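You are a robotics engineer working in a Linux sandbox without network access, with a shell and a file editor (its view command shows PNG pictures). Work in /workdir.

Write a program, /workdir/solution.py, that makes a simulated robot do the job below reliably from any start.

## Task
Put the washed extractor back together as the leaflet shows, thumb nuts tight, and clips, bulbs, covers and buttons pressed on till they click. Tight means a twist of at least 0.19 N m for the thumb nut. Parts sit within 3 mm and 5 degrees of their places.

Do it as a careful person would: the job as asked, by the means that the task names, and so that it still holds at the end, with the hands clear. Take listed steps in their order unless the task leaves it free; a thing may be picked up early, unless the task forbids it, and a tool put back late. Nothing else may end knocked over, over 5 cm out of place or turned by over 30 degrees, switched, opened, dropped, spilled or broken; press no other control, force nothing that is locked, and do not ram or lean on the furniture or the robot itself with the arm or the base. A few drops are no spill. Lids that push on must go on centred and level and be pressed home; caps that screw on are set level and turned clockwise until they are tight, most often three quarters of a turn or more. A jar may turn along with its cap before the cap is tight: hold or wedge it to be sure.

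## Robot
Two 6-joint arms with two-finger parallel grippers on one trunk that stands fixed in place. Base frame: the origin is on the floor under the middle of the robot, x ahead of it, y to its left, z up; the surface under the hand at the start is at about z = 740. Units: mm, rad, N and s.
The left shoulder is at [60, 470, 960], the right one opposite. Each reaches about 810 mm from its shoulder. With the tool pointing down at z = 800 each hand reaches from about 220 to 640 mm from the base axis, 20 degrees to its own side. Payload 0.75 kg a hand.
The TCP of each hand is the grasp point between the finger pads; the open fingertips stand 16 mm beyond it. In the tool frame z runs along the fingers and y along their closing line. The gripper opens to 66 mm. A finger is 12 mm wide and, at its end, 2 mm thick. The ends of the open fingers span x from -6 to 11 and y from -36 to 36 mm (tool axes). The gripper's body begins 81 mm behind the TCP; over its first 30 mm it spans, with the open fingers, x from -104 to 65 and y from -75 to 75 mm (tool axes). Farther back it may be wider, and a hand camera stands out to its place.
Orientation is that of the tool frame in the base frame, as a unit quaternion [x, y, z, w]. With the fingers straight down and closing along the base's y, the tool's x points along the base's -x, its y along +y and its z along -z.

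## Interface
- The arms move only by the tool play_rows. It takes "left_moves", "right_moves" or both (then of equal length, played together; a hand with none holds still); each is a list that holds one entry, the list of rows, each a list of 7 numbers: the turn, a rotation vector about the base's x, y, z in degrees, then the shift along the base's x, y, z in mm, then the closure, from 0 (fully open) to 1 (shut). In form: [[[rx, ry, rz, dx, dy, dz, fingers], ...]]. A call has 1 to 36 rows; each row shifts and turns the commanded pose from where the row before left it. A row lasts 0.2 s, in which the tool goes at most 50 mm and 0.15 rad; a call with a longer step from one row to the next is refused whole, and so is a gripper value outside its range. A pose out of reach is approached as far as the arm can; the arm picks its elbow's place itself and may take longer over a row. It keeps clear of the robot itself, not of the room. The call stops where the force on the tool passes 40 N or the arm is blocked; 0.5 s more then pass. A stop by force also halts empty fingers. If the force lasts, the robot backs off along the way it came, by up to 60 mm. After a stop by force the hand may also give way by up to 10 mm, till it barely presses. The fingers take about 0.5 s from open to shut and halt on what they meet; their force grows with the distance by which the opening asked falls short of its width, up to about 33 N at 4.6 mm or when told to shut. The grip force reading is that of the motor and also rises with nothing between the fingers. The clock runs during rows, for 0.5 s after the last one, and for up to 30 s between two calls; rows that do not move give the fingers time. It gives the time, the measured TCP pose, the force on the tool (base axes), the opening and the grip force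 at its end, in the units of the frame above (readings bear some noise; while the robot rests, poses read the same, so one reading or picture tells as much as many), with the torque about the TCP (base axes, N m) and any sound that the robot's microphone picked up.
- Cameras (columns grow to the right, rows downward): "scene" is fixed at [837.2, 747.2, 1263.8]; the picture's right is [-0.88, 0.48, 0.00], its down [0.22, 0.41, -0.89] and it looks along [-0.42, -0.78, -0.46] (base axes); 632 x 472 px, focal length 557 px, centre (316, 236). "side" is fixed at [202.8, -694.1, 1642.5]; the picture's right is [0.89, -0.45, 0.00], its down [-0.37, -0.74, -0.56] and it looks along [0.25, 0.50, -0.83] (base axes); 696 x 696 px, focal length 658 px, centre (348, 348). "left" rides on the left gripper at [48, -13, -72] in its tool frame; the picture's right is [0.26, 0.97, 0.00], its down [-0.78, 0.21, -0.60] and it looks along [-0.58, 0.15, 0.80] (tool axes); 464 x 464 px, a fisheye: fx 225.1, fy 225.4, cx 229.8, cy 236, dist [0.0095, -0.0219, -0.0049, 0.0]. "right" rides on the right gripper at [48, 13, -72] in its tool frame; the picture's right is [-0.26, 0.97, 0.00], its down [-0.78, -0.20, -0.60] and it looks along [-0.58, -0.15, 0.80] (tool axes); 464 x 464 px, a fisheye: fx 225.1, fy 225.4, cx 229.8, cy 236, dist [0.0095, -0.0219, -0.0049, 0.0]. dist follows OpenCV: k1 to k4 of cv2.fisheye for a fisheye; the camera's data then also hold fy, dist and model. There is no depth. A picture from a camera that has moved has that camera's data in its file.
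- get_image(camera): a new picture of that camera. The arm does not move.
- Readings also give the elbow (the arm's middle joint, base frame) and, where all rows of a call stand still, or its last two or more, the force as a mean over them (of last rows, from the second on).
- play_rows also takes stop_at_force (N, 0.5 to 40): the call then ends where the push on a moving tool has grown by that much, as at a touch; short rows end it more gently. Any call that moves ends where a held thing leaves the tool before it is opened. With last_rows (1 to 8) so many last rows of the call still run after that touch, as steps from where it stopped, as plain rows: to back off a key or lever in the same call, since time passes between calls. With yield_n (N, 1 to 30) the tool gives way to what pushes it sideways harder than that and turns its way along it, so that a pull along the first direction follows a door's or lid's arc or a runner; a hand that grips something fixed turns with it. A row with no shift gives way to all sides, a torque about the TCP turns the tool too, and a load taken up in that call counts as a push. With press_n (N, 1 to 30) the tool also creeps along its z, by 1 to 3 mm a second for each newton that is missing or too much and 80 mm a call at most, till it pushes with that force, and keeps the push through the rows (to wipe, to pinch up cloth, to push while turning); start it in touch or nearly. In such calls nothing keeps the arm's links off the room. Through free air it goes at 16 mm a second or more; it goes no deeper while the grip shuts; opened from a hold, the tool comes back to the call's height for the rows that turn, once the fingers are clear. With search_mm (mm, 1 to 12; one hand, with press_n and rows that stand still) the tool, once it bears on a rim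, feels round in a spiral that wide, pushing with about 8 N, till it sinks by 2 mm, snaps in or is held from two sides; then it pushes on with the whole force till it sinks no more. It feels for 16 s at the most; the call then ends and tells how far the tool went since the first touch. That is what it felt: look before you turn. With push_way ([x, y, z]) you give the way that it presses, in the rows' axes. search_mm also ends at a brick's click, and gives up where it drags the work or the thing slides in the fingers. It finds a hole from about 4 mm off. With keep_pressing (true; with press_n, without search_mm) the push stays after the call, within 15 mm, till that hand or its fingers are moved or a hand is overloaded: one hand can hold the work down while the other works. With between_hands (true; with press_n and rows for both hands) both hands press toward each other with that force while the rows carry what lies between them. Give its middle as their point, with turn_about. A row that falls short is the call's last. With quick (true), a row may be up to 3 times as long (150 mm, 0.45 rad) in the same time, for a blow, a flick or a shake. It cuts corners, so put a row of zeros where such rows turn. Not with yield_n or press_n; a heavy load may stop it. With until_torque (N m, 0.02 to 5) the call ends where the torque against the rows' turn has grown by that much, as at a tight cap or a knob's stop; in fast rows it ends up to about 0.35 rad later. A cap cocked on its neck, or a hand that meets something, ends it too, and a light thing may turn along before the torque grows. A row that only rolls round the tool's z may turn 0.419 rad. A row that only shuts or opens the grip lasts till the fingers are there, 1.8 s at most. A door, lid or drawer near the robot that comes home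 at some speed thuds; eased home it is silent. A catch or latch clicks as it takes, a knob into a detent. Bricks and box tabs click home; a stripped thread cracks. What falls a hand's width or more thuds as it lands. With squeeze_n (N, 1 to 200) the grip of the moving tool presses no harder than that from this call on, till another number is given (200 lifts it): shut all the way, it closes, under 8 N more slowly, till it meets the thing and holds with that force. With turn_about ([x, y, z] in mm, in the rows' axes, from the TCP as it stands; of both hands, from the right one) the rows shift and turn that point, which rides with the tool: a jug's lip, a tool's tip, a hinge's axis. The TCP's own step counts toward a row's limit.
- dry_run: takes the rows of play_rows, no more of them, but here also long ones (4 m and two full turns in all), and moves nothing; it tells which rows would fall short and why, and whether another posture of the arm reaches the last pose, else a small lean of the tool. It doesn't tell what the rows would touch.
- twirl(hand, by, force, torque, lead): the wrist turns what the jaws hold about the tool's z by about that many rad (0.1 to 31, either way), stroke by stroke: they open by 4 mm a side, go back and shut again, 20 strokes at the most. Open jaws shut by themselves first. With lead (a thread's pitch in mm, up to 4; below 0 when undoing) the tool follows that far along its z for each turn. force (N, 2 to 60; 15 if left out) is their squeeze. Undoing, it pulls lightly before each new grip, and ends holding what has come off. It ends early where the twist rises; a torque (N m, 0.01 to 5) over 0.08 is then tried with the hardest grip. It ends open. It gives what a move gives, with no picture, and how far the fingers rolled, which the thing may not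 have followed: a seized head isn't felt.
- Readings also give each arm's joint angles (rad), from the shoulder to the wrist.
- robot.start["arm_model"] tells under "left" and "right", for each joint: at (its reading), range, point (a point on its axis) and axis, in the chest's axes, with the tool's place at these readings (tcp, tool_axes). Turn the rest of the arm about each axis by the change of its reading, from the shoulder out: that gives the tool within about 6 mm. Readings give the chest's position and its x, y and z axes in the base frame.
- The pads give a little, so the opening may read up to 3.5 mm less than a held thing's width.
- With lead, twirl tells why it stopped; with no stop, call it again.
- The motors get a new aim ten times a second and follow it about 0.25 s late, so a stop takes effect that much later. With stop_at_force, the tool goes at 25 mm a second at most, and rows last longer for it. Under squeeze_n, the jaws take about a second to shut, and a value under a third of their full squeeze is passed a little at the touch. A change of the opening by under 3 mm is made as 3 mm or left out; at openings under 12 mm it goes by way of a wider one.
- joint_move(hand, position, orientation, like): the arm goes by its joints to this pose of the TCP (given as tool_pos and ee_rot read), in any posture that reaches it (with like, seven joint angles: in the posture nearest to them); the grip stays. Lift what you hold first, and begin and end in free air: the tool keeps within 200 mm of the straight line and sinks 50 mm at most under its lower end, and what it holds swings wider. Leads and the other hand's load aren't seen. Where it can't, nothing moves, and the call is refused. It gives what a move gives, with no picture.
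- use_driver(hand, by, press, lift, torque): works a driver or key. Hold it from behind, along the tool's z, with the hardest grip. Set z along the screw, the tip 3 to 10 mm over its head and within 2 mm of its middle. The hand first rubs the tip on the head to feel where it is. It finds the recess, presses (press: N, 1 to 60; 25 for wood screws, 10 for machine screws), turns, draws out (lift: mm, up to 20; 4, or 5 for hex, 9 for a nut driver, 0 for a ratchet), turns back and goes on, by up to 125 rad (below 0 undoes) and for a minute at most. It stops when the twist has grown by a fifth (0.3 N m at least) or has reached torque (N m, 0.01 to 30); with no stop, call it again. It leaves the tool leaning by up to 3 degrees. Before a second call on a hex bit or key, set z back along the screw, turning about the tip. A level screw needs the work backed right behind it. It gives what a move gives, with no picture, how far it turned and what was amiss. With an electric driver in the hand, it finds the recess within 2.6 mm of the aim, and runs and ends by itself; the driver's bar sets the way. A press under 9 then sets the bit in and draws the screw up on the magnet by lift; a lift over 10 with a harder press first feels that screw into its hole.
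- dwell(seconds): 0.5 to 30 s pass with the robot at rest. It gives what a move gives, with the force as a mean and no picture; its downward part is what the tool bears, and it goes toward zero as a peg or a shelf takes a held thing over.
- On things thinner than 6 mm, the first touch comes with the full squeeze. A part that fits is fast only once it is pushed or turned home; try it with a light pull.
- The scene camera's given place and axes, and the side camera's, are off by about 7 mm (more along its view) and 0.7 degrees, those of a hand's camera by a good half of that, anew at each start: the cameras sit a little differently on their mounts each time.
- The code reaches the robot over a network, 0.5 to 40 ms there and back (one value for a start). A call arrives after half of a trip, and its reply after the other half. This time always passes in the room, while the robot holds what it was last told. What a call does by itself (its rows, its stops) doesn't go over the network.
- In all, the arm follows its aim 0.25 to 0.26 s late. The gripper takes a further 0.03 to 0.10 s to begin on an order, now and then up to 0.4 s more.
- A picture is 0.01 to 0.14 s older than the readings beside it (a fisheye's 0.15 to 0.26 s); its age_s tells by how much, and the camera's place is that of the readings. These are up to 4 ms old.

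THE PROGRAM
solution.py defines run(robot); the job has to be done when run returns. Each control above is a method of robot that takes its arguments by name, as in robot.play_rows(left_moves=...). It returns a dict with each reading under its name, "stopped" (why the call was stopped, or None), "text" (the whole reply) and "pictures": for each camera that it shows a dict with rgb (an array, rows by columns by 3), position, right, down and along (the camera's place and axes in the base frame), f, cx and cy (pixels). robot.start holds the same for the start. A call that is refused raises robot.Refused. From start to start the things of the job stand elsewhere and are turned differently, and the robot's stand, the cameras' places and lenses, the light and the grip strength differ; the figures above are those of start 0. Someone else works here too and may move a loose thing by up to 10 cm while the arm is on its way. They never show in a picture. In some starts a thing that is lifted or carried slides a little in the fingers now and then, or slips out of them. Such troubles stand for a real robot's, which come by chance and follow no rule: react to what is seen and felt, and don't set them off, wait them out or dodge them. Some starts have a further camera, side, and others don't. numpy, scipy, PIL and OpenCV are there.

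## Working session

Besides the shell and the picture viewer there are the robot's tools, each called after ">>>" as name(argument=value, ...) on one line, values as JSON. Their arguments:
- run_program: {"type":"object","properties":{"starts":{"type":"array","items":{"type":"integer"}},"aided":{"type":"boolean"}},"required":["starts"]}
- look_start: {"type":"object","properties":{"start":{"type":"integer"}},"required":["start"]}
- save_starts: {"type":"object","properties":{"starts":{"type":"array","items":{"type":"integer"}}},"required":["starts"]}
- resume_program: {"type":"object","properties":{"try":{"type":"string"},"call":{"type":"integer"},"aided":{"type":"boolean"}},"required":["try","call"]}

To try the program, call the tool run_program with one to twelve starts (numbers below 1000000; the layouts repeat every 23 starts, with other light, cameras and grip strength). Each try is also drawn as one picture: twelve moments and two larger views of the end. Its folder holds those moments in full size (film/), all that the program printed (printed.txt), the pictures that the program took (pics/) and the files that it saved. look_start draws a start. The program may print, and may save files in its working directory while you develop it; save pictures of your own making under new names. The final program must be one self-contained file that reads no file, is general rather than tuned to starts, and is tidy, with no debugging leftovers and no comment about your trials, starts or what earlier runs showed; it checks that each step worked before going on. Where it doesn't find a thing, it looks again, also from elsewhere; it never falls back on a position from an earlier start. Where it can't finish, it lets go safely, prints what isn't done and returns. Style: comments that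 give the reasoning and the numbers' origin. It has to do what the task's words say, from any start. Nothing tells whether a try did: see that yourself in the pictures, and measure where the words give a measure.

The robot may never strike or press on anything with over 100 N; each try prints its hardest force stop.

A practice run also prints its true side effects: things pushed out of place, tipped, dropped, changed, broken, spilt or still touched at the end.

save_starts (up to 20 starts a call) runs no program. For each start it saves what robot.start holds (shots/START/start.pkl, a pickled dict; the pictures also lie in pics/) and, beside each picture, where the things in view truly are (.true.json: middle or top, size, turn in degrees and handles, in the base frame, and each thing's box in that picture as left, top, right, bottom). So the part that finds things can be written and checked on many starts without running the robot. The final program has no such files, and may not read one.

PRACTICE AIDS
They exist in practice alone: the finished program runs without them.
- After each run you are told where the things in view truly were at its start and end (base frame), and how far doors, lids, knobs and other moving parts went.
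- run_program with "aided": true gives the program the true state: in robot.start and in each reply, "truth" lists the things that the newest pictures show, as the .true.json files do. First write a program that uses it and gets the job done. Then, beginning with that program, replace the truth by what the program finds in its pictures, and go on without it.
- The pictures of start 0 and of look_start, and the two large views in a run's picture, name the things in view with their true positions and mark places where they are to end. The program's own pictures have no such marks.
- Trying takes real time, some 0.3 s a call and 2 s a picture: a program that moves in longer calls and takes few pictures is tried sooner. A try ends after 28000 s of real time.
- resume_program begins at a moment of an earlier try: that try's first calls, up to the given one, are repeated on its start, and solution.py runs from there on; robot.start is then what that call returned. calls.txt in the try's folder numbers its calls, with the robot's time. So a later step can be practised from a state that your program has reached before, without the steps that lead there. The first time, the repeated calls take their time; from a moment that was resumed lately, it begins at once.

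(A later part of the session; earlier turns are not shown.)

```bash
cd /workdir && cat src/72_planner.py src/75_steps.py
```

```text
# ----------------------------------------------------------------------------------------------
# Planning: which arm takes a part, with which grip, and where it is set down on the way
# ----------------------------------------------------------------------------------------------

class Scene:
    """All that is known to stand on the table. Fitted parts have their poses in the body's frame."""

    def __init__(self, body, leaflet, ground, loose):
        self.body, self.leaflet, self.ground = body, leaflet, ground
        self.loose, self.fitted = loose, []

    def parts(self, skip=None):
        return ([(p.kind, p.pose) for p in self.loose if p is not skip]
                + [(p.kind, self.body @ p.pose) for p in self.fitted if p is not skip])

    def missing(self):
        counts = {kind: count - sum(k is kind for k, _ in self.parts()) for kind, count in COUNTS.items()}
        return {kind: count for kind, count in counts.items() if count > 0}

    def covers(self, skip=None):
        """What can hide the body from a camera."""
        return [(kind.solids, T) for kind, T in self.parts(skip)]

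    def things(self, skip=None):
        """What can hide a part from a camera."""
        return [(BODY, self.body), (LEAFLET, self.leaflet)] + self.covers(skip)

    def floor(self, P):
        """The height of the flat surface under each point; NaN where none is known."""
        own = apply(inverse(self.body), P * [1, 1, 0]) * [1, 1, 0]
        off = BODY[0].beside(own)
        return np.where(off > 2, self.ground.floor_at(P), np.where((off < -2) & (distance(OPENINGS, own) > 1), self.body[2, 3], np.nan))

    def flat_spots(self):
        """Places on the table, the trays and the body, there also right over the wells."""
        P = np.vstack([apply(self.body, np.c_[WELLS, (0, 0)]), level_grid((250, -600), (740, 600), 0, 10).reshape(-1, 3)])
        P[:, 2] = np.where(BODY[0].beside(apply(inverse(self.body), P)) < 0, self.body[2, 3], self.ground.floor_at(P))
        return P[np.isfinite(P[:, 2])]

    def bears(self, kind, spot, yaw):
        """Whether the part would stand firm there; a large one may bridge an opening of the body."""
        if kind.radius < 40:
            reach = 0.6 * kind.radius + 8 + 14 * (kind is BULB)  # a bulb may topple
            return bool(np.all(self.floor(spot + spread_out(reach, reach / 3, *np.eye(3)[:2])) == spot[2]))
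        rim = 0.94 * kind.rims[kind.rims[:, 2] == 0, :3] @ rot_z(yaw).T
        rim = rim[self.floor(spot + rim) == spot[2]]
        return len(rim) > 0 and (rim @ circle(0, 0, 0, 1)[:, :3].T).max(0).min() > 15

    def obstacles(self, skip=None, more=()):
        return Obstacles([(BODY, HOLES, self.body), (FITTINGS, [], self.body), (LEAFLET, [], self.leaflet), (ROBOT_BASE, [], pose())]
                         + [([TRAY], [TRAY_HOLLOW], T) for T in self.ground.trays] + [(STAND, [], pose(p=spot)) for spot in self.ground.stands]
                         + [(kind.solids, HOLLOWS.get(kind, []), T) for kind, T in (*self.parts(skip), *more)])


class Move:
    """One arm picks a part up and brings it to a goal: its seat, or a resting place on the way."""

    def __init__(self, arm, pick, place, goal, seat=None):
        self.arm, self.pick, self.place, self.goal, self.seat = arm, pick, place, goal, seat
        self.cost = pick.cost + place.cost


def match(arm, picks, places, goal):
    """The cheapest move with the same hold at both ends, or None."""
    best, bounds = None, {key: picks.bound[key] + places.bound[key] for key in picks.bound if key in places.bound}
    for key in sorted(bounds, key=bounds.get):
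        if bounds[key] < cost_of(best) and picks.best(key) and places.best(key):
            best = cheapest([best, Move(arm, picks.best(key), places.best(key), goal)])
    return best


@functools.cache
def footprint(kind):
    """Points all over a standing part's foot, close enough that no stud fits between them."""
    P = spread_out(kind.radius, 5, *np.eye(3)[:2])
    return np.vstack([P[np.min([solid.beside(P) for solid in kind.solids], 0) < 0], kind.rims[::2, :3]])


class Planner:
    """The moves that bring one part to one seat. Fitting it is finer work than picking it up, so
    the hand's posture counts double there. A lying part is stood up first."""
    DETOUR = 60  # what it costs to set a part down on the way

    def __init__(self, scene, arms, part, seat):
        self.scene, self.arms, self.part, self.kind, self.seat = scene, arms, part, part.kind, seat
        self.goal = scene.body @ seat.at(seat.depth)
        self.picks = {arm: Options(arm, self.kind, part.pose, scene.obstacles(), picking=True) for arm in arms}
        self.places = self.options_at(self.goal, lifts=seat.lifts, weight=2)
        self.direct = None if is_lying(part.pose) else self.match(self.picks, self.places, self.goal)
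        if self.direct:
            self.direct.seat = seat
        self.estimate = min(cost_of(self.direct), easiest(self.picks) + easiest(self.places) + self.DETOUR + 40)
        if is_lying(part.pose):  # it had better stay with the arm that is to fit it
            self.estimate = min(self.estimate, *(cost_of(self.picks[arm].easiest()) + cost_of(self.places[arm].easiest()) for arm in arms))

    def options_at(self, T, **how):
        obstacles = self.scene.obstacles(self.part, [(self.kind, T)])
        return {arm: Options(arm, self.kind, T, obstacles, **how) for arm in self.arms}

    def match(self, picks, places, goal):
        return cheapest(match(arm, picks[arm], places[arm], goal) for arm in self.arms)

    def move(self):
        """The first move, or None."""
        return self.direct if cost_of(self.direct) <= self.estimate else cheapest([self.direct, self.relayed()])

    def resting_places(self, upright, avoid):
        """Poses in which the part can wait, the likeliest to serve first."""
        kind, scene, out = self.kind, self.scene, []
        givers, takers = ([arm for arm in self.arms if cost_of(options[arm].easiest()) < easiest(options) + 60] for options in (self.picks, self.places))
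        if not takers or not givers:
            return
        spots, obstacles = scene.flat_spots(), scene.obstacles(self.part)
        if avoid or is_lying(self.part.pose):
            spots = spots[(spots[:, 2] < TABLE + 10) & (distance(BODY, apply(inverse(scene.body), spots)) > 30)]
        for solids, T in avoid:
            spots = spots[distance(solids, apply(inverse(T), spots)) > kind.radius + 30]
        far = sum(np.min([np.maximum(np.hypot(*(spots - arm.kin.shoulder)[:, :2].T), 540) for arm in arms], 0) ** 3
                  for arms in ((givers, takers) if upright else (givers,)))
        far = far + 2e4 * np.hypot(*(spots - self.goal[:3, 3])[:, :2].T) + 1e6 * np.maximum(scene.ground.front + 45 - spots[:, 0], 0)
        turns = range(0, 180, 15) if kind.period else (0,) if upright else range(0, 360, 45)
        for spot in spots[np.argsort(far)[:2500]]:
            if any(norm(spot - taken) < (22 if upright and kind is not BULB else 45) for taken in out):
                continue
            for yaw in np.array(turns) * DEG + yaw_of(scene.body):
                T = pose(rot_z(yaw), spot) if upright else lying(kind, spot, yaw, spot[2])
                P = apply(T, footprint(kind))
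                P[:, 2] = np.maximum(P[:, 2], spot[2] + 6)
                if scene.bears(kind, spot, yaw) and obstacles.room(P, 5.5) >= 0:
                    out.append(spot)
                    yield T

    def onward(self, T, there, anywhere):
        """What the rest of the way costs from a resting place, given the grips there."""
        if is_lying(T):
            upright = pose(p=apply(T, (self.kind.radius, 0, self.kind.height / 2)))
            return cost_of(self.match(there, self.options_at(upright), upright)) + 2 * self.DETOUR
        anywhere = anywhere or easiest(there) < easiest(self.picks) - 40
        further = easiest(there) + easiest(self.places) + 3 * self.DETOUR if anywhere else np.inf
        return min(cost_of(self.match(there, self.places, self.goal)), further)

    def relayed(self, avoid=()):
        """The move to the best resting place, which keeps clear of some things to avoid; or None.
        One more move has to bring the part home, unless it is stood up, put out of the way or
        brought within easier reach."""
        best, lies = None, is_lying(self.part.pose)
        can_stand = not lies or any(picks.best(key) for picks in self.picks.values() for key in STEEP if key in picks.bound)
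        for upright in [True] * can_stand + [False] * lies:
            served = 0
            for T in itertools.islice(self.resting_places(upright, avoid), 200):
                there = self.options_at(T)
                onward = self.onward(T, there, lies or avoid)
                first = onward < np.inf and self.match(self.picks, there, T)
                if first:
                    first.cost += onward + self.DETOUR
                    best, served = cheapest([best, first]), served + 1
                    if served > 15:
                        break
        return best


def share_out(scene, arms, seats):
    """The ways to share like parts out among their seats, each a list of plans; the cheapest first."""
    parts = [part for part in scene.loose if part.kind is seats[0].kind]
    plans = {(part, seat): Planner(scene, arms, part, seat) for part in parts for seat in seats}
    shares = [sorted((plans[pair] for pair in zip(some, order)), key=lambda plan: plan.estimate)
              for some in itertools.permutations(parts, min(len(parts), len(seats))) for order in itertools.permutations(seats)]
    return sorted(shares, key=lambda share: sum(min(plan.estimate, 999) for plan in share))


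def choose(scene, arms, seats):
    """The part and the move to go on with, or None."""
    return next(((plan.part, plan.move) for share in share_out(scene, arms, seats) for plan in share if plan.move), None)


def put_aside(scene, arms, part, avoid):
    """The move that takes a part away from some things, or None."""
    seat = min((seat for seats in STEPS for seat in seats if seat.kind is part.kind), key=lambda seat: norm(apply(scene.body, (*seat.place, 0)) - part.middle))
    return Planner(scene, arms, part, seat).relayed(avoid)


def make_room(scene, arms, seats, limit):
    """A small part and the move that puts it aside, if without such parts in the way these seats
    could be filled for less than the limit; or None."""
    trial = copy.copy(scene)
    trial.loose = [p for p in scene.loose if p.kind is seats[0].kind or p.kind.radius > 25]
    chosen = choose(trial, arms, seats)
    if chosen:
        part, move = chosen
        needed = np.vstack([apply(move.goal, footprint(part.kind))] + [apply(g.tool, hand_cloud(g.opening)[0]) for g in (move.pick, move.place)])
        blockers = [p for p in scene.loose if p not in trial.loose and distance(p.kind.solids, apply(inverse(p.pose), needed)).min() < 10]
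        for blocker in blockers if move.cost + Planner.DETOUR * len(blockers) < limit else ():
            aside = put_aside(scene, arms, blocker, [([Cylinder(70, -99, 99)], T) for T in (part.pose, move.goal, move.pick.tool @ pose(p=-100 * UP))])
            if aside:
                return blocker, aside
    return None


def grip_in_place(scene, arms, kind, poses, seat):
    """The easiest grip on a part in its seat that serves at all these poses of the body, as a move
    that goes nowhere; or None."""
    moves = []
    for arm in arms:
        T = scene.body @ seat.at(seat.depth)
        options = Options(arm, kind, T, scene.obstacles(None, [(kind, T)]))
        for grip in (grip for some in options.by_key.values() for grip in some):
            grip.cost = max(grip.cost, *strain(arm, np.array([P @ inverse(scene.body) @ grip.tool for P in poses])))
        options.rank()
        grip = options.easiest()
        moves += [Move(arm, grip, grip, T, seat)] if cost_of(grip) < np.inf else []
    return cheapest(moves)


def lane(body, shift):
    """The body's poses as it is slid along."""
    return [shifted(body, share * shift) for share in np.linspace(0, 1, int(norm(shift) / 15) + 2)[1:]]


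def in_lane(parts, poses):
    return [p for p in parts if min(distance(BODY, apply(inverse(T) @ p.pose, p.kind.rims[:, :3])).min() for T in poses) < 12]


def way_to_pull(scene, arms, steps):
    """How far and which way to pull the body toward the robot, so that far seats come nearer and
    the hand gets at what lies behind it; None if the steps to come gain little by that."""
    plans = [plan for seats in steps if seats for plan in share_out(scene, arms, seats)[0]]
    hard = [plan for plan in plans if max(easiest(plan.picks), easiest(plan.places)) > 115]  # at the very end of the reach, or hemmed in

    def burden(trial):
        return sum(min((Planner(trial, arms, plan.part, plan.seat) if plan.part in trial.loose else plan).estimate, 500) for plan in hard)

    def leeway(T):
        return min((TRAY.beside(apply(inverse(tray) @ T, TOP_EDGES[:, :3])).min() for tray in scene.ground.trays), default=99)

    best, found = burden(scene) - 25, None
    for length, heading in itertools.product(range(30, 106, 15), np.arange(150, 211, 7.5) * DEG):
        shift = (length + 10) * toward(heading)  # the pull may end short
        poses, trial = lane(scene.body, shift), copy.copy(scene)
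        blockers = in_lane(scene.loose, poses)
        trial.body, trial.loose = shifted(scene.body, length * toward(heading)), [p for p in scene.loose if p not in blockers]
        cost = 0.4 * length + 10 * len(blockers) + 2 * max(0, 20 - min(map(leeway, poses)))
        off_table = apply(poses[-1], BODY[0].rim(0)[:, :3])[:, 0].min() < max(225, scene.ground.front - 40)
        if cost < best and not off_table and min(map(leeway, poses)) > min(3, leeway(scene.body) - 2):
            cost += burden(trial)
            if cost < best:
                best, found = cost, shift
    return found


class Sweep:
    """The headings (degrees) between which an arm can turn a nut with one tilt of the hand."""
    OPENING = 36
    PLUMB = 1.08  # at this tilt the wrist stands over the nut, so that the last joint alone turns

    def __init__(self, arm, tilt, headings, cost):
        self.arm, self.tilt, self.high, self.low = arm, tilt, headings[-1], headings[0]
        self.cost = cost + 3000 / (self.high - self.low)  # short strokes are many strokes


def sweeps(arm, tilt, ends, obstacles):
    """Every stretch of headings over which the hand can hold a nut at both ends of its way."""
    bearing, (points, wanted), run = arm.kin.bearing(ends[0][:3, 3]) / DEG, hand_cloud(Sweep.OPENING), []
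    for heading in bearing + np.arange(-120, 121, 7.5):
        tools = np.array([pose(rot_z(heading * DEG), T[:3, 3]) @ grasp(NUT, 0, tilt) for T in ends])
        costs = strain(arm, tools)
        if max(costs) == np.inf or obstacles.room(apply(tools[-1], points), 0.7 * wanted) < 0:
            run = []
            continue
        run.append((heading, max(costs)))
        for first in range(len(run) - 4):
            yield Sweep(arm, tilt, [h for h, _ in run[first:]], max(cost for _, cost in run[first:]))


def best_sweep(scene, arms, nut, seat):
    ends, obstacles = [scene.body @ seat.at(z) for z in (seat.rest, seat.depth)], scene.obstacles(nut)
    return cheapest(sweep for arm in arms for tilt in (Sweep.PLUMB, *TILTS) if tilt > 0 for sweep in sweeps(arm, tilt, ends, obstacles))

# ----------------------------------------------------------------------------------------------
# The leaflet's steps
# ----------------------------------------------------------------------------------------------

class Seat:
    """Where a part belongs in the body's frame, and the heights of its foot: it meets what guides
    it at `mouth`, its own weight takes it down to `rest`, and it ends at `depth`. A part that is
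    well guided may be let go higher by one of the `lifts`."""

    def __init__(self, kind, place, mouth, rest, depth=None, lifts=(0,)):
        self.kind, self.place, self.mouth, self.rest, self.lifts = kind, np.array(place), mouth, rest, lifts
        self.depth = rest if depth is None else depth

    def at(self, z):
        return pose(p=(*self.place, z))


GUARD_SEAT = Seat(GUARD, FAN, 14, 0)
STEPS = [[Seat(IMPELLER, FAN, 0, -36, lifts=(0, 8, 16))],
         [Seat(NUT, FAN, -6, -12.5, -18.5)],
         [GUARD_SEAT],
         [Seat(NUT, stud, 14, 9, 3) for stud in STUDS],
         [Seat(CHARCOAL, well, 0, -32.5, lifts=(0, 10, 20)) for well in WELLS],
         [Seat(GREASE, well, 0, -7) for well in WELLS],
         [Seat(CLIP, peg, 11, 1, 0) for peg in PEGS],
         [Seat(BULB, socket, 9, 1, 0) for socket in SOCKETS],
         [Seat(COVER, socket, 6, 1, 0) for socket in SOCKETS],
         [Seat(CUP, POCKET, 0, -18)],
         *([Seat(BUTTONS[colour], disc, 11, 1, 0)] for colour, disc in DISCS.items())]
CLICKING = (CLIP, BULB, COVER, *BUTTONS.values())
```

```bash
cd /workdir && cat src/80_carry.py
```

```text
# ----------------------------------------------------------------------------------------------
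# Handling one part
# ----------------------------------------------------------------------------------------------

class Setback(Exception):
    """Something didn't work out; the hands are empty and the step can be planned anew."""


class GiveUp(Exception):
    """The job can't be finished."""


class Carry:
    """One move of a part: picked up, brought along, and set down or put into its seat."""

    def __init__(self, job, part, move):
        self.job, self.scene, self.part, self.kind = job, job.scene, part, part.kind
        self.move, self.arm, self.seat = move, move.arm, move.seat
        self.body = job.scene.body  # as this arm sees it, which makes up for the errors of its readings
        self.hold = None  # the part's pose in the tool frame
        self.bias = np.zeros(3)  # added to the aim after the part has caught on one side of its seat

    # ---- taking

    def find(self, span):
        """Look for the loose part within so many mm of where it was last seen, then round about."""
        part, picture, things = self.part, self.arm.look(), self.scene.things(self.part)
        turns = [a + b for a in range(-20, 21, 10) for b in (0, 180)] if is_lying(part.pose) else range(-10, 11, 5)
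        seen = fit_resting(picture, self.kind, part.pose, things, span, turns, leeway=3)
        if seen.merit < 0.6:
            others = [p for p in self.scene.loose if p is not part and p.kind is self.kind]
            near = [s for s in detect(picture, [self.kind], part.middle, 160, things) if s.merit > 0.45 and not any(overlap(s, p) for p in others)]
            seen = max([seen, *near], key=lambda s: s.merit)
        before, now = part.pose, aligned(self.kind, seen.pose, part.pose)
        note(self.arm, picture, "find", (self.kind, seen.pose), merit=seen.merit, moved=gap(before, now))
        if seen.merit < 0.35:
            self.arm.failed.append(self.move.pick.tool)
            self.job.lose(part, part.middle, "isn't where it was")
        part.pose = now
        if norm(gap(before, now) * [1, 1, 1, 60, 60, 60]) > 14:
            raise Setback(f"the {self.kind.name} has moved")

    def pick(self):
        arm, part, grip = self.arm, self.part, self.move.pick
        aim = inverse(part.pose) @ grip.tool
        arm.preset(grip.opening)
        self.job.travel(arm, raised(grip.tool, 75))
        self.find(12)
        arm.line(raised(part.pose @ aim, 28))
        arm.settle(raised(part.pose @ aim, 28), PAD, 3.0, 1)
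        self.find(6)
        self.close_on(part.pose @ aim)
        self.taken_at = arm.pose
        arm.line(raised(arm.pose, 26))
        self.check_hold()

    def take_in_place(self, z):
        """Grip the part where it stands in its seat, at this height."""
        arm, grip = self.arm, self.move.pick
        arm.preset(grip.opening)
        self.job.travel(arm, raised(grip.tool, 35))
        self.inspect(z)
        tool = self.body @ self.seat.at(z) @ inverse(self.move.goal) @ grip.tool
        arm.steer(raised(tool, 15), PAD)
        self.close_on(tool, self.body @ self.seat.at(z))

    def close_on(self, tool, T=None):
        """Grip the part, which is at T or where it was last seen."""
        arm, grip = self.arm, self.move.pick
        arm.steer(tool, PAD)
        arm.settle(tool, PAD, 1.0, 3)
        straightened = turned(self.part.pose if T is None else T, rot_z(grip.askew), apply(tool, PAD))
        self.hold = inverse(tool) @ straightened
        self.hold[[0, 2], 3] = (inverse(arm.pose) @ straightened)[[0, 2], 3]  # the pads centre it along y
        missed = norm(apply(tool, PAD) - apply(arm.pose, PAD))
        if missed < 5:
            arm.shut()
        note(arm, None, "grip", off=gap(tool, arm.pose), missed=missed, width=arm.width, want=grip.width)
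        if missed >= 5 or not -5 < arm.width - grip.width < 2 + 12 * abs(grip.askew):  # the pads give by up to 3.5 mm
            arm.failed.append(grip.tool)
            self.let_go(grip.opening)
            raise Setback(f"no good grip on the {self.kind.name}")

    def check_hold(self):
        if self.arm.width < 0.5 * self.move.pick.width:
            self.job.lose(self.part, apply(self.arm.pose, PAD), "slipped out")

    def let_go(self, opening):
        self.arm.open(opening)
        self.arm.line(raised(self.arm.pose, 35))

    # ---- carrying

    def bring(self, tool):
        self.job.travel(self.arm, tool, apply(self.hold, self.kind.rims[::3, :3]), self.part)
        self.check_hold()

    def look(self):
        """The part's pose in the fingers and the body's, from one picture; gives the angle by
        which the part has pivoted since the last look."""
        picture, before = self.arm.look(), self.hold
        fit = fit_held(picture, self.kind, picture.tool @ before, apply(picture.tool, PAD), [(BODY, self.body)])
        self.hold = inverse(picture.tool) @ fit.pose
        turn = to_rotvec(self.hold[:3, :3] @ before[:3, :3].T)
        note(self.arm, picture, "sight", (self.kind, fit.pose), held=fit.support, slid=np.r_[apply(self.hold @ inverse(before), PAD) - PAD, turn], w=self.arm.width)
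        if self.seat:
            self.body = self.job.see_body(picture, [(self.kind.solids, fit.pose)] + self.scene.covers(self.part))
        return abs(turn[1])

    def allows(self, tool):
        """Whether the hand can get to a pose that differs from the planned one."""
        points = hand_cloud(round(self.move.pick.width))[0]
        return self.arm.kin.spare(tool) >= 0 and self.scene.obstacles(self.part).room(apply(tool, points), -1) >= 0

    def set_down(self, planned, goal, opening):
        """Leave the part at a resting place; level, if the hand can lean as that needs."""
        arm, middle = self.arm, (0, 0, self.kind.height / 2)
        self.bring(raised(planned, 30))
        self.look()
        tool = aligned(self.kind, goal, planned @ self.hold) @ inverse(self.hold)
        if not self.allows(tool):
            tool = shifted(planned, apply(goal, middle) - apply(planned @ self.hold, middle))
            tool = raised(tool, apply(goal, self.kind.rims[:, :3])[:, 2].min() - apply(tool @ self.hold, self.kind.rims[:, :3])[:, 2].min())
        arm.steer(raised(tool, 8), PAD)
        arm.settle(raised(tool, 8), PAD, 2.0, 1)
        for _ in range(2):  # a little too low, so that the part doesn't drop when the fingers open
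            arm.steer(raised(tool, -2), PAD)
        note(arm, None, "rest", off=gap(tool, arm.pose), lean=np.degrees(gap(planned, tool)[3:]))
        self.check_hold()
        self.part.pose = shifted(goal, (apply(arm.pose @ self.hold, middle) - apply(goal, middle)) * [1, 1, 0])
        self.let_go(opening)

    # ---- fitting

    def tool_at(self, z):
        seat = shifted(self.body @ self.seat.at(z), self.bias)
        return aligned(self.kind, seat, self.move.place.tool @ self.hold) @ inverse(self.hold)

    def offset(self):
        """The foot's offset from the seat's axis and its height over the top face, by the readings."""
        return (inverse(self.body @ self.seat.at(0)) @ self.arm.pose @ self.hold)[:3, 3]

    def aim(self, z, within=None, tries=0):
        if self.arm.steer(self.tool_at(z), self.hold[:3, 3], rest=2):
            self.arm.settle(self.tool_at(z), self.hold[:3, 3], within, tries)
        self.check_hold()

    def lower(self, depth):
        """Go down step by step, steering, till the part is at a depth or stops; tells which."""
        z, stalls = self.offset()[2], 0
        while z > depth + 1.5 and stalls < 2:  # once, it may just be the shoulder that sticks
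            before, aim = z, max(z - (10 if z < self.seat.mouth - 11 else 5), depth - 1.5)
            self.aim(aim)
            z = self.offset()[2]
            note(self.arm, None, "lower", at=self.offset())
            stalls += before - z < min(2.5, 0.5 * (before - aim))
        return z < depth + 2

    def caught(self):
        """Whether one end of a wide part has caught on its seat's rim. The hand doesn't feel that,
        as the part pivots in the fingers. The next aim is then nearer to the other end."""
        if self.kind.radius < 25 or self.look() < 2.5 * DEG:
            return False
        away = (self.arm.pose @ self.hold)[:3, 2] * [1, 1, 0]
        self.bias = self.bias + 1.5 * away / (norm(away) + 1e-9)
        return True

    def offer(self):
        """From over the seat, put the part in; tells whether it went in."""
        arm, seat = self.arm, self.seat
        depth = seat.rest + self.move.place.lift
        self.aim(seat.mouth + 3, 0.8, 4)
        note(arm, None, "offered", at=self.offset(), bias=self.bias)
        self.lower(max(depth, seat.mouth - 5))
        if self.caught():
            return False
        if not self.lower(depth) or self.kind is NUT:  # a nut has to sit square on its thread
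            arm.feel(3)
            self.check_hold()
            note(arm, None, "searched", at=self.offset())
            if self.offset()[2] < seat.mouth - 3:
                self.lower(depth)
        if self.clicked:
            return True
        if self.caught():
            return False
        off = self.offset()
        return seat.depth - 4 < off[2] < depth + 2.5 and norm(off[:2]) < 4.5

    def insert(self):
        """Tells whether the part went into its seat."""
        arm, seat = self.arm, self.seat
        self.bring(self.tool_at(seat.mouth + 30))
        self.look()
        arm.sounds = ""
        for attempt in range(4):
            if attempt:
                arm.line(raised(arm.pose, seat.mouth + 10 - self.offset()[2]))
            if not self.allows(self.tool_at(seat.rest + self.move.place.lift)):
                break
            self.aim(seat.mouth + 12, 2.0, 2)
            self.look()
            if self.offer():
                return True
        arm.failed.append(self.move.place.tool)
        return False

    @property
    def clicked(self):
        return self.arm.sounds.rfind("snap") > self.arm.sounds.rfind("pop")

    def press_home(self):
        """Push fits take up to 30 N; the joints' friction eats a few."""
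        for force in (20, 27, 33):
            if not self.clicked:
                self.arm.press(force)
                note(self.arm, None, "pressed", by=force, at=self.offset(), F=self.arm.force, w=self.arm.width)
        self.arm.relax()
        note(self.arm, None, "relaxed", at=self.offset(), F=self.arm.force)

    def inspect(self, z):
        """See the part in its seat, at about this height; gives the height seen, or None if the
        part doesn't sit there."""
        picture, kind, seat = self.arm.look(), self.kind, self.seat
        others = self.scene.covers(self.part)
        self.body = self.job.see_body(picture, [(kind.solids, self.body @ seat.at(z))] + others)
        guess, edges = self.body @ seat.at(z), kind.edges(picture, [(BODY, self.body)] + others, kind not in PALE)
        play = 2.5 if kind.period else 1
        fit = Fit(picture, guess, edges, (6, 4, 3, 2), guess, [play, play, 4, 0.01, 0.01, 0.02], doubt=0.3)
        height = (inverse(self.body) @ fit.pose)[2, 3]
        note(self.arm, picture, "inspect", (kind, fit.pose), self.body, at=gap(guess, fit.pose)[:3], want=float(z), sup=fit.support, n=fit.count, truth=guess)
        return height if fit.support > 0.3 else None


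class Screwing(Carry):
    """Turning a thumb nut down, stroke by stroke. Its thread has a pitch of 1 mm and six turns;
    it is tight some 15 degrees after it has come down. The fingers then slip on it at about
    0.35 N m, so a stroke too many does no harm."""
    FIRM = 0.27  # N m; the joints' friction alone reads up to 0.22

    def __init__(self, job, nut, sweep, seat, z):
        super().__init__(job, nut, Move(sweep.arm, Grip(0, None, 0), Grip(0, None, 0), None, seat))
        self.sweep, self.z, self.heading, self.turned = sweep, z, sweep.high, 0.0
        self.hold = inverse(raised(grasp(NUT, 0, sweep.tilt), 2))  # the fingertips stay clear of the guard's ears

    def tool(self, heading, lift=0.0):
        return pose(rot_z(heading * DEG), apply(self.body, (*self.seat.place, self.z + lift))) @ inverse(self.hold)

    def turn_to(self, heading, lift):
        count = int(abs(heading - self.heading) / 8) + 2
        self.arm.follow([self.tool(h, lift) for h in np.linspace(self.heading, heading, count)[1:]])
        self.heading = heading

    def twist(self):
        """The torque on the hand about the nut's axis, N m."""
        arm = self.arm
        lever = (arm.pose[:3, 3] - apply(self.body, (*self.seat.place, 0))) / 1000
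        return arm.reply[arm.name + "_wrist_torque"][2] + np.cross(lever, arm.force)[2]

    def stroke(self, high, low, lift):
        """Go back to one heading, so many mm over the nut, and turn it clockwise to another. Gives
        the twist that is left at the end, or None if the fingers didn't have the nut."""
        arm, twist = self.arm, None
        self.turn_to(high, lift)
        seen = self.inspect(self.z)
        if seen is not None:
            self.z = np.clip(0.7 * self.z + 0.3 * seen, self.seat.depth, self.seat.rest)
        if lift:
            arm.steer(self.tool(high, 14), PAD)
        arm.settle(self.tool(high), PAD, 0.8, 3)
        before = self.offset()
        if norm(before - self.z * UP) < 3.5:
            arm.shut()
            width = arm.width
            if abs(arm.width - 2 * NUT.radius) < 4:
                self.z = max(self.seat.depth, self.z - (high - low) / 360)
                self.turn_to(low, -1)
                twist = self.twist() if abs(arm.width - 2 * NUT.radius) < 4 else None
            note(arm, None, "stroke", by=high - low, z=float(self.z), before=before, after=self.offset(), twist=twist, F=arm.force, w0=width, w=arm.width)
            arm.open(Sweep.OPENING, 2)
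        note(arm, None, "free", twist=self.twist(), missed=twist is None)
        return twist

    def tighten(self):
        """Tells whether the nut ended down and tight. Strokes are short near the end, where the
        hand would otherwise roll off the nut."""
        sweep, turns = self.sweep, self.z - self.seat.depth
        self.arm.preset(Sweep.OPENING)
        self.job.travel(self.arm, self.tool(sweep.high, 30))
        middle, lift, firm, misses = (sweep.high + sweep.low) / 2, 30, 0, 0
        while firm < 3 and self.turned < turns + 1.5 and misses < 6:
            half = min(sweep.high - middle, max(22.5, 180 * (turns - 0.4 - self.turned)))
            twist = self.stroke(middle + half, middle - half, lift)
            lift, misses = (30, misses + 1) if twist is None else (0, misses)
            if twist is not None:
                self.turned += half / 180
                firm += self.turned > turns - 0.4 and twist > self.FIRM
        self.let_go(Sweep.OPENING)
        note(self.arm, None, "TIGHT", turned=float(self.turned), firm=firm, misses=misses, z=float(self.z))
        if misses < 6 and self.z < self.seat.depth + 1.5:
            return True
        self.arm.failed.append(self.tool(middle))
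        return False


class Pulling(Carry):
    """Sliding the body over the table by the knob of its guard."""

    def slide(self, shift):
        """The arm is too soft to follow a line under load, so the force that it takes is fed
        forward, and corrected by how far each step gets."""
        arm, way, force = self.arm, shift / norm(shift), 12.0
        self.take_in_place(self.seat.depth)
        start = arm.pose
        for _ in range(int(norm(shift) / 2) + 10):
            gone = (arm.pose[:3, 3] - start[:3, 3]) @ way
            if gone > norm(shift) - 3:
                break
            ahead = shifted(start, (gone + 20) * way)
            target = shifted(ahead, 0.7 * (arm.pose[:3, 3] - ahead[:3, 3]) * [1, 1, 0])
            arm.drive([arm.kin.solve(target)], 0, [force * way])
            step = (arm.pose[:3, 3] - start[:3, 3]) @ way - gone
            note(arm, None, "pull", force=force, step=step, off=arm.pose[:3, 3] - start[:3, 3], turn=np.degrees(gap(start, arm.pose)[3:]), F=arm.force)
            force = np.clip(force + 0.4 * (5 - step), 0, 30)
        arm.relax()
        self.body = self.scene.body = shifted(self.body, (arm.pose[:3, 3] - start[:3, 3]) * [1, 1, 0])
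        self.let_go(self.move.pick.opening)
        self.inspect(self.seat.depth)
```

```bash
cd /workdir && cat src/90_job.py; cat dev/harness.py; cat tools/sum.sh tools/ed.py
```

```text
# ----------------------------------------------------------------------------------------------
# The job
# ----------------------------------------------------------------------------------------------

CRUISE = TABLE + BODY_HEIGHT + 62  # over the lamp covers, with room for the arm's sag
NO_LOAD = np.zeros((0, 3))


def route(arm, goal, points, obstacles):
    """Up, across over everything and down again; nearer to the shoulder if the leaflet is in the way."""
    def lifted(T, back=0):
        T = shifted(T, -back * toward(arm.kin.bearing(T[:3, 3])))
        return arm.within_reach(raised(T, max(0, CRUISE - apply(T, points)[:, 2].min())), 2)

    def upright(T):
        return lifted(pose(tool_axes(heading_of(T), 0), arm.kin.shoulder + arm.kin.wrist(T) - arm.kin.hand * UP))

    best, start = None, arm.pose
    for straighten, back in itertools.product((False, True), (0, 50, 110, 180)):
        ends = [lifted(start, back), lifted(goal, back)]
        stops = [lifted(start), ends[0], *map(upright, ends[:2 * straighten]), ends[1], lifted(goal)]
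        across = [lifted(T) for A, B in zip(stops, stops[1:]) if norm(gap(A, B)) > 0.01 for T in arm.kin.swing(A, B)]
        flaws = sum((arm.kin.solve(T)[4] < 10 * DEG) + (obstacles.room(apply(T, points), 12) < 0) for T in across)
        if best is None or flaws < best[0]:
            best = flaws, arm.kin.straight(start, stops[0], 35) + across + arm.kin.straight(stops[-1], goal, 35)
        if not flaws:
            break
    return best[1]


class Job:
    def __init__(self, robot):
        self.robot, self.scene = robot, None
        self.arms = [Arm(robot, name) for name in ("left", "right")]
        self.to_do = [list(seats) for seats in STEPS]
        self.home = None  # where the body stood at first
        self.search_from = None  # where to begin looking for a part that has gone missing

    # ---- moving about

    def go(self, arm, goal, load=NO_LOAD, skip=None):
        points = np.vstack([hand_cloud(max(round(arm.width), 30))[0], load])
        for _ in range(3):
            if arm.follow(route(arm, arm.within_reach(goal, 0), points, self.scene.obstacles(skip))):
                return

    def stand_clear(self, arms):
        for arm in arms:
            if not arm.parked:
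                self.go(arm, arm.parking)

    def travel(self, arm, goal, load=NO_LOAD, skip=None):
        """Only one arm is over the work at a time."""
        self.stand_clear(other for other in self.arms if other is not arm)
        self.go(arm, goal, load, skip)

    # ---- looking

    def look_round(self):
        body = locate_body(self.arms, self.robot)
        if body is None:
            raise GiveUp("the extractor isn't to be seen")
        pictures, body = survey(self.arms, body)
        leaflet = find_leaflet(pictures, body)
        things = [(BODY, body), (LEAFLET, leaflet)]
        parts = pool([s for picture in pictures for s in look_at_all(picture, COUNTS, things)], COUNTS)
        self.scene = Scene(body, leaflet, Ground(pictures, things + [(p.kind.solids, p.pose) for p in parts], parts), parts)
        self.home = self.search_from = body[:3, 3]

    def see_body(self, picture, things):
        """The body's pose in a picture. It may have been pushed along, so the scene follows."""
        scene = self.scene
        fit = fit_body(picture, scene.body, [3] * 3 + [0.4 * DEG] * 3, (7, 4, 3, 2, 2), things)
        for guesses in (lambda: [scene.body], lambda: [pose(T[:3, :3], [*T[:2, 3], scene.body[2, 3]]) for T in body_guesses(picture)]):
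            if fit.support < 0.55:
                wide = search_body(picture, guesses(), things)
                fit = wide if wide.support > max(0.55, fit.support + 0.15) and wide.count > 0.5 * fit.count else fit
        off = gap(scene.body, fit.pose) * [1, 1, 0, 0, 0, 1]
        note(None, None, "body", sup=fit.support, n=fit.count, off=gap(scene.body, fit.pose))
        if fit.support > 0.55:  # a few mm may be this arm's own error
            scene.body = scene.body @ small(off * (1 if norm(off) > 6 else 0.5))
        return fit.pose

    def lose(self, part, place, how):
        self.scene.loose.remove(part)
        self.search_from = place
        raise Setback(f"the {part.kind.name} {how}")

    def search(self):
        """Look for missing parts from spot to spot, first where one was lost."""
        scene = self.scene
        centre, self.search_from = self.home if self.search_from is None else self.search_from, None
        spots = sorted(level_grid((330, -560), (640, 561), TABLE + 150, 140).reshape(-1, 3), key=lambda p: norm((p - centre)[:2]))
        for spot in [np.array([*centre[:2], TABLE + 150])] + spots:
            if not scene.missing():
                return
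            arm = min(self.arms, key=lambda arm: norm(spot - arm.kin.shoulder))
            arm.preset(FULL_OPENING)
            tilt = np.interp(norm((spot - arm.kin.shoulder)[:2]), (500, 700), (0, 25)) * DEG
            self.travel(arm, arm.within_reach(pose(tool_axes(arm.kin.bearing(spot), tilt), spot)))
            picture = arm.look()
            found = pool(look_at_all(picture, scene.missing(), scene.things()), scene.missing(), scene.loose)
            note(arm, picture, "search", found and (found[0].kind, found[0].pose), found=[(s.kind.name, s.pose[:3, 3].round().tolist(), round(float(s.merit), 2)) for s in found])
            scene.loose += found

    # ---- working

    def advance(self, seats):
        """One move toward filling these seats."""
        scene, kind = self.scene, seats[0].kind
        if self.search_from is not None or kind in scene.missing():
            self.search()
        chosen = choose(scene, self.arms, seats)
        if cost_of(chosen and chosen[1]) > 150 and self.pull_nearer():
            return
        if cost_of(chosen and chosen[1]) > 200:
            chosen = make_room(scene, self.arms, seats, cost_of(chosen and chosen[1])) or chosen
        if not chosen:
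            raise GiveUp(f"no {kind.name} is in sight and in reach")
        self.carry_out(*chosen)
        if chosen[1].seat:
            seats.remove(chosen[1].seat)

    def carry_out(self, part, move):
        note(move.arm, None, "MOVE", (part.kind, None), at=part.pose[:3, 3], tilts=np.array([tilt_of(move.pick.tool), tilt_of(move.place.tool)]), cost=move.cost, to="seat" if move.seat else move.goal[:3, 3])
        carry = Carry(self, part, move)
        carry.pick()
        if not move.seat:
            return carry.set_down(move.place.tool, move.goal, move.place.opening)
        if not carry.insert():
            carry.set_down(carry.taken_at, part.pose, move.pick.opening)
            raise Setback(f"the {part.kind.name} doesn't go in")
        self.make_fast(carry)
        self.scene.loose.remove(part)
        self.scene.fitted.append(Sighting(part.kind, move.seat.at(move.seat.depth), 1.0))

    def make_fast(self, carry):
        """Press home or tighten a part that is in its seat. One that doesn't get fast is taken
        again, and put in anew unless it merely has to be pressed from a better side."""
        part, seat, clicks = carry.part, carry.seat, carry.kind in CLICKING
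        for attempt in range(4):
            if attempt:
                carry = self.take_again(part, seat)
                if attempt > clicks:
                    carry.arm.failed.append(carry.move.pick.tool)
                    if not carry.insert():
                        carry.lower(seat.rest)
            if clicks:
                carry.press_home()
            carry.let_go(carry.move.place.opening)
            height = carry.inspect(seat.rest)
            part.pose = self.scene.body @ seat.at(seat.rest)
            sits = carry.clicked if clicks else height is not None and height < seat.rest + 8
            if sits and (part.kind is not NUT or self.screw_down(part, seat)):
                return
        raise GiveUp(f"the {part.kind.name} doesn't get fast")

    def take_again(self, part, seat):
        move = grip_in_place(self.scene, self.arms, part.kind, [self.scene.body], seat)
        if not move:
            raise GiveUp(f"the {part.kind.name} can't be taken again")
        note(move.arm, None, "AGAIN", tilt=tilt_of(move.pick.tool))
        carry = Carry(self, part, move)
        carry.arm.sounds = ""
        carry.take_in_place(seat.rest)
        return carry

    def screw_down(self, nut, seat):
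        """Tighten a nut; tells whether it has taken the thread."""
        z = seat.rest
        for _ in range(3):
            sweep = best_sweep(self.scene, self.arms, nut, seat)
            if not sweep:
                break
            note(sweep.arm, None, "SWEEP", tilt=sweep.tilt, by=sweep.high - sweep.low, cost=sweep.cost)
            screwing = Screwing(self, nut, sweep, seat, z)
            if screwing.tighten():
                return True
            if screwing.turned > 3 and screwing.z > seat.rest - 1.5:
                return False
            z = screwing.z
        raise GiveUp("a thumb nut doesn't get tight")

    def slide_body(self, shift):
        """Put aside what stands in the body's way and slide it along; tells whether that could be done."""
        scene = self.scene
        poses, guard = lane(scene.body, shift), next(part for part in scene.fitted if part.kind is GUARD)
        if not grip_in_place(scene, self.arms, GUARD, poses, GUARD_SEAT):
            return False
        for part in in_lane(scene.loose, poses):
            aside = put_aside(scene, self.arms, part, [(BODY, T) for T in poses])
            if not aside:
                return False
            self.carry_out(part, aside)
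        note(None, None, "SLIDE", shift=shift)
        Pulling(self, guard, grip_in_place(scene, self.arms, GUARD, poses, GUARD_SEAT)).slide(shift)
        note(None, None, "slid", off=scene.body[:3, 3] - self.home, yaw=yaw_of(scene.body) / DEG)
        return True

    def pull_nearer(self):
        """Once a nut holds the guard, the body can be pulled by its knob; tells whether it was."""
        if sum(part.kind is NUT for part in self.scene.fitted) < 2:
            return False
        shift = way_to_pull(self.scene, self.arms, self.to_do)
        return shift is not None and self.slide_body(shift)

    def push_back(self):
        """The body may end 50 mm from its place; half of that is left as a margin."""
        for _ in range(4):
            way = (self.home - self.scene.body[:3, 3]) * [1, 1, 0]
            try:
                if norm(way) < 25 or not self.slide_body(way * (1 - 8 / norm(way))):
                    break
            except Setback as reason:
                print("trying again:", reason)
        if norm(self.home - self.scene.body[:3, 3]) > 45:
            raise GiveUp("the extractor isn't back in its place")

    def fill(self, seats):
        for _ in range(8 + 4 * len(seats)):
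            try:
                self.advance(seats)
            except Setback as reason:
                print("trying again:", reason)
                note(None, None, "SETBACK", why=reason)
            if not seats:
                return
        raise GiveUp(f"too many setbacks with the {seats[0].kind.name}")


def run(robot):
    job = Job(robot)
    try:
        job.look_round()
        for seats in job.to_do:
            job.fill(seats)
        job.push_back()
        print("the extractor is together")
    except GiveUp as reason:
        print(f"stopped: {reason}; not done:", ", ".join(seat.kind.name for seats in job.to_do for seat in seats))
    if job.scene:
        job.stand_clear(job.arms)
"""dev only: notes, overlays, checkpoints"""
import os; os.environ['OPENBLAS_NUM_THREADS']='1'
import sys,pickle,glob,time,traceback,itertools; sys.path.insert(0,'/workdir/dev')
import main
from main import *
from rec import Rec
cv2.setNumThreads(1); np.set_printoptions(precision=1,suppress=True,linewidth=220)
S=dict(robot=None,f=None,n=0,base=0)
def fmt(v):
    if isinstance(v,np.ndarray):
        if v.shape==(6,): v=v/[1,1,1,DEG,DEG,DEG]
        return '['+' '.join(f'{x:.1f}' for x in v.ravel())+']'
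    return f'{v:.2f}' if isinstance(v,(float,np.floating)) else str(v)
def log(*a):
    if not S['f']: S['f']=open('notes.txt','w')
    r=S['robot']; print(f"{r.n+S['base']} t{r.t:.0f}",*a,file=S['f'],flush=True)
def note(arm,picture,tag,part=None,body_pose=None,**kw):
    if 'truth' in kw:
        T=kw.pop('truth'); r=S['robot']
        if r.truth is not None:
            if picture is None: r.get_image(camera=arm.name)
            c=[t for t in r.truth if norm(np.array(t['centre'][:2])-T[:2,3])<14 and (not part or part[0].name.split()[-1] in t['name']) and (part or 'nut' in t['name'])]
            kw['true']=' '.join(f"{t['centre']} y{t.get('yaw')} t{t.get('tilt')}".replace('.0','').replace(', ',',') for t in c)
    log(arm.name[0] if arm else '-',tag,part[0].name if part else '',' '.join(f'{k}={fmt(v)}' for k,v in kw.items()))
    if picture is not None:
        im=cv2.resize(picture.raw[...,::-1],None,fx=2,fy=2,interpolation=cv2.INTER_CUBIC)
        def dots(P,col):
            if len(P):
                for u in picture.pixels(P[:,:3]): cv2.circle(im,tuple(((u+.5)*2-.5).round().astype(int)),1,col,-1)
        if part and part[1] is not None:
            for E,t in part[0].edges(picture)(part[1]): dots(apply(part[1],E[:,:3]),(0,0,255))
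        if body_pose is not None:
            P=apply(body_pose,TOP_EDGES[:,:3]); dots(P[picture.sees(P)],(0,200,0))
        os.makedirs('o',exist_ok=True); cv2.imwrite(f"o/{S['robot'].n+S['base']:04d}_{tag}.jpg",im)
main.note=note; main.print=lambda *a:None
class Rec2(Rec):
    def __getattr__(s,name):
        call=Rec.__getattr__(s,name)
        def c(**kw):
            r=call(**kw)
            if name!='get_image':
                ex=[l for l in r['text'].split('\n') if l.strip() and not l.startswith(('time_s','left_','right_','chest','left joints','right joints','stops so far'))]
                if ex: log('   >',' | '.join(ex).replace('; the commanded pose is now the measured one','').replace(' tool went since the first touch','')[:300])
            return r
        return c
def wrap_robot(robot):
    S['robot']=Rec2(robot); return S['robot']
KINDS={k.name:k for k in COUNTS}
class P(pickle.Pickler):
    def persistent_id(s,o):
        if isinstance(o,Kind): return ('kind',o.name)
        if isinstance(o,Rec): return ('robot',)
        if isinstance(o,Seat): return ('seat',[x for st in STEPS for x in st].index(o))
class U(pickle.Unpickler):
    def persistent_load(s,i): return KINDS[i[1]] if i[0]=='kind' else S['robot'] if i[0]=='robot' else [x for st in STEPS for x in st][i[1]]
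def save(job,tag):
    n=S['robot'].n+S['base']; os.makedirs('ck',exist_ok=True)
    with open(f'ck/{n}.pkl','wb') as f: P(f).dump(job)
    log('== checkpoint',tag)
def restore(run,n):
    S['base']=n; return U(open(f'/workdir/runs/{run}/ck/{n}.pkl','rb')).load()
def full(robot,job=None):
    """the whole job, going on after a step that fails"""
    if job is None:
        robot=wrap_robot(robot); job=Job(robot); job.look_round(); sc=job.scene
        log('survey',len(sc.loose),sc.body[:2,3].round(),[(p.kind.name,p.pose[:2,3].round().tolist(),round(float(p.merit),2)) for p in sc.loose if p.merit<.6],[k.name for k in sc.missing()])
    sc=job.scene; bad=[]
    for seats in job.to_do:
        if not seats: continue
        save(job,seats[0].kind.name)
        try: job.fill(seats)
        except Exception as e:
            log('FAILED',e if isinstance(e,GiveUp) else traceback.format_exc()); bad.append(str(e)[:60])
            for a in job.arms:
                if a.closure==1: a.open(min(66,a.width+12)); a.line(raised(a.pose,35))
            for s in seats:
                P=[p for p in sc.loose if p.kind is s.kind]
                if P: sc.loose.remove(min(P,key=lambda p:norm(p.pose[:3,3]-(sc.body@s.at(0))[:3,3])))
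                sc.fitted.append(Sighting(s.kind,s.at(s.depth),1))
            seats.clear()
    save(job,'end')
    try: job.push_back()
    except Exception as e: log('FAILED',traceback.format_exc()); bad.append('back')
    job.stand_clear(job.arms); log('END',bad); print('END',bad)
#!/bin/bash
# sum.sh RUNPREFIX : events per try
for d in /workdir/runs/$1_*; do echo -n "$(basename $d | sed 's/.*start//') [$(tail -1 $d/notes.txt | cut -d' ' -f2)]: "; grep -h -E "SETBACK|FAILED|thud|left the|AGAIN|SLIDE|heard: pop|crack| search |N, over|force on|blocked|fell short" $d/notes.txt | sed -E 's/ t[0-9]+ +/ /; s/- SETBACK +why=//; s/the //g; s/no good grip on/NG/; s/ filter//; s/.heard://; s/ search .*/ search/; s/stopped in row [0-9]+ \([a-z]+ hand\)://; s/shift=//; s/\.[0-9]//g' | cut -c1-${2:-44} | awk '{$1=$1; k=$0; sub(/^[0-9]+ /,"",k); if (k==last) {n++} else {if(n)printf "x%d",n+1; n=0; printf "; %s",$0}; last=k} END{if(n)printf "x%d",n+1}'; echo; done
def sub(p,a,b,n=1):
    s=open(p).read(); assert s.count(a)>=1,(p,a); open(p,'w').write(s.replace(a,b) if n==0 else s.replace(a,b,n))
def between(p,a,b,new):
    s=open(p).read(); i=s.index(a); j=s.index(b,i) if b else len(s); open(p,'w').write(s[:i]+new+s[j:])
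```

```bash
cd /workdir && grep -n -E "MOVE thumb|SWEEP|TIGHT|FAILED|AGAIN" runs/016_start52/notes.txt | cut -c1-170 | head -20; n=$(grep -n "SWEEP" runs/016_start52/notes.txt | sed -n 3p | cut -d: -f1); sed -n "$((n-22)),$((n+10))p" runs/016_start52/notes.txt | cut -c1-220
```

```text
38:145 t205 l MOVE thumb nut at=[302.5 -110.0 739.4] tilts=[21.0 21.0] cost=88.27 to=seat
53:172 t254 l SWEEP  tilt=27 by=90.00 cost=72.34
180:426 t605 l TIGHT  turned=6.50 firm=3 misses=2 z=-18.21
201:456 t646 r MOVE thumb nut at=[504.7 -314.8 743.3] tilts=[15.0 15.0] cost=72.23 to=seat
216:484 t693 l SWEEP  tilt=8 by=150.00 cost=48.89
352:760 t1085 l TIGHT  turned=7.60 firm=2 misses=5 z=3.30
353:760 t1085 l MOVE thumb nut at=[468.8 372.5 743.4] tilts=[-28.0 -28.0] cost=142.67 to=seat
370:789 t1137 l SWEEP  tilt=36 by=75.00 cost=105.96
392:838 t1191 l TIGHT  turned=0.00 firm=0 misses=6 z=9.00
393:838 t1191 r SWEEP  tilt=40 by=60.00 cost=123.25
416:890 t1251 r TIGHT  turned=0.00 firm=0 misses=6 z=9.00
417:890 t1251 l SWEEP  tilt=32 by=75.00 cost=147.56
439:941 t1308 l TIGHT  turned=0.00 firm=0 misses=6 z=9.00
440:941 t1308 FAILED a thumb nut doesn't get tight
765:1341 t1839 FAILED no bulb is in sight and in reach
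752 t1075 - body  sup=0.94 n=293 off=[-0.1 0.1 -0.1 -0.2 -0.1 -0.0]
752 t1075 l inspect thumb nut at=[0.4 -0.1 0.2] want=3.36 sup=0.94 n=97 true=[428,15,803] y-91 t0
757 t1082 l stroke  by=45.00 z=3.30 before=[0.5 -0.3 5.9] after=[2.9 0.7 5.8] twist=0.11 F=[-6.0 7.2 7.0] w0=23.80 w=23.50
758 t1083 l free  twist=0.05 missed=False
760 t1085 l TIGHT  turned=7.60 firm=2 misses=5 z=3.30
760 t1085 l MOVE thumb nut at=[468.8 372.5 743.4] tilts=[-28.0 -28.0] cost=142.67 to=seat
763 t1090 l find thumb nut merit=1.00 moved=[1.0 0.7 0.1 -0.1 0.0 0.0]
766 t1092 l find thumb nut merit=1.00 moved=[0.0 0.2 1.5 -0.1 0.0 0.0]
769 t1096 l grip  off=[0.2 0.1 0.0 -0.3 0.0 -0.0] missed=0.65 width=23.80 want=24.60
773 t1106 l sight thumb nut held=0.92 slid=[0.1 0.1 -1.2 0.2 -0.1 0.3] w=23.80
773 t1106 - body  sup=0.97 n=237 off=[1.5 2.0 1.4 -0.2 0.2 -0.2]
777 t1109 l sight thumb nut held=0.95 slid=[0.2 -0.0 -0.3 0.2 -0.3 0.4] w=23.80
777 t1109 - body  sup=0.93 n=181 off=[1.2 1.4 1.3 -0.2 0.3 -0.4]
779 t1111 l offered  at=[-0.7 0.1 16.3] bias=[0.0 0.0 0.0]
780 t1112 l lower  at=[0.5 0.8 13.9]
781 t1113 l lower  at=[1.2 2.1 14.1]
782 t1114 l lower  at=[1.2 2.2 14.2]
783 t1116 l lower  at=[1.0 2.1 14.1]
784 t1132    > the left: [0.8, -0.3, -6.5]
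785 t1134 l searched  at=[0.8 2.8 7.7]
789 t1137 - body  sup=0.91 n=290 off=[0.4 0.4 1.2 -0.1 0.1 0.1]
789 t1137 l inspect thumb nut at=[0.4 -1.2 1.1] want=9.00 sup=0.30 n=71 true=
789 t1137 l SWEEP  tilt=36 by=75.00 cost=105.96
793 t1148 - body  sup=0.96 n=134 off=[-0.8 -1.6 0.6 -0.4 -0.0 0.1]
793 t1148 l inspect thumb nut at=[0.3 -0.1 2.2] want=9.00 sup=0.09 n=97 true=
797 t1152 l free  twist=-0.07 missed=True
800 t1154 - body  sup=0.99 n=135 off=[-0.1 -0.9 0.4 -0.4 -0.0 0.1]
800 t1154 l inspect thumb nut at=[-0.2 -0.1 1.4] want=9.00 sup=0.09 n=97 true=
804 t1159 l stroke  by=75.00 z=9.00 before=[-0.3 -0.4 8.8] after=[1.5 -0.6 13.4] twist=None F=[9.7 -12.5 -2.1] w0=0.00 w=0.00
805 t1160 l free  twist=-0.05 missed=True
808 t1162 - body  sup=0.98 n=137 off=[-0.3 -0.4 0.3 -0.3 -0.0 0.0]
808 t1162 l inspect thumb nut at=[-0.1 0.0 1.1] want=9.00 sup=0.07 n=97 true=
812 t1166 l stroke  by=75.00 z=9.00 before=[-0.5 -0.3 8.3] after=[2.1 -1.2 9.0] twist=None F=[-0.8 0.3 1.6] w0=0.00 w=0.00
```

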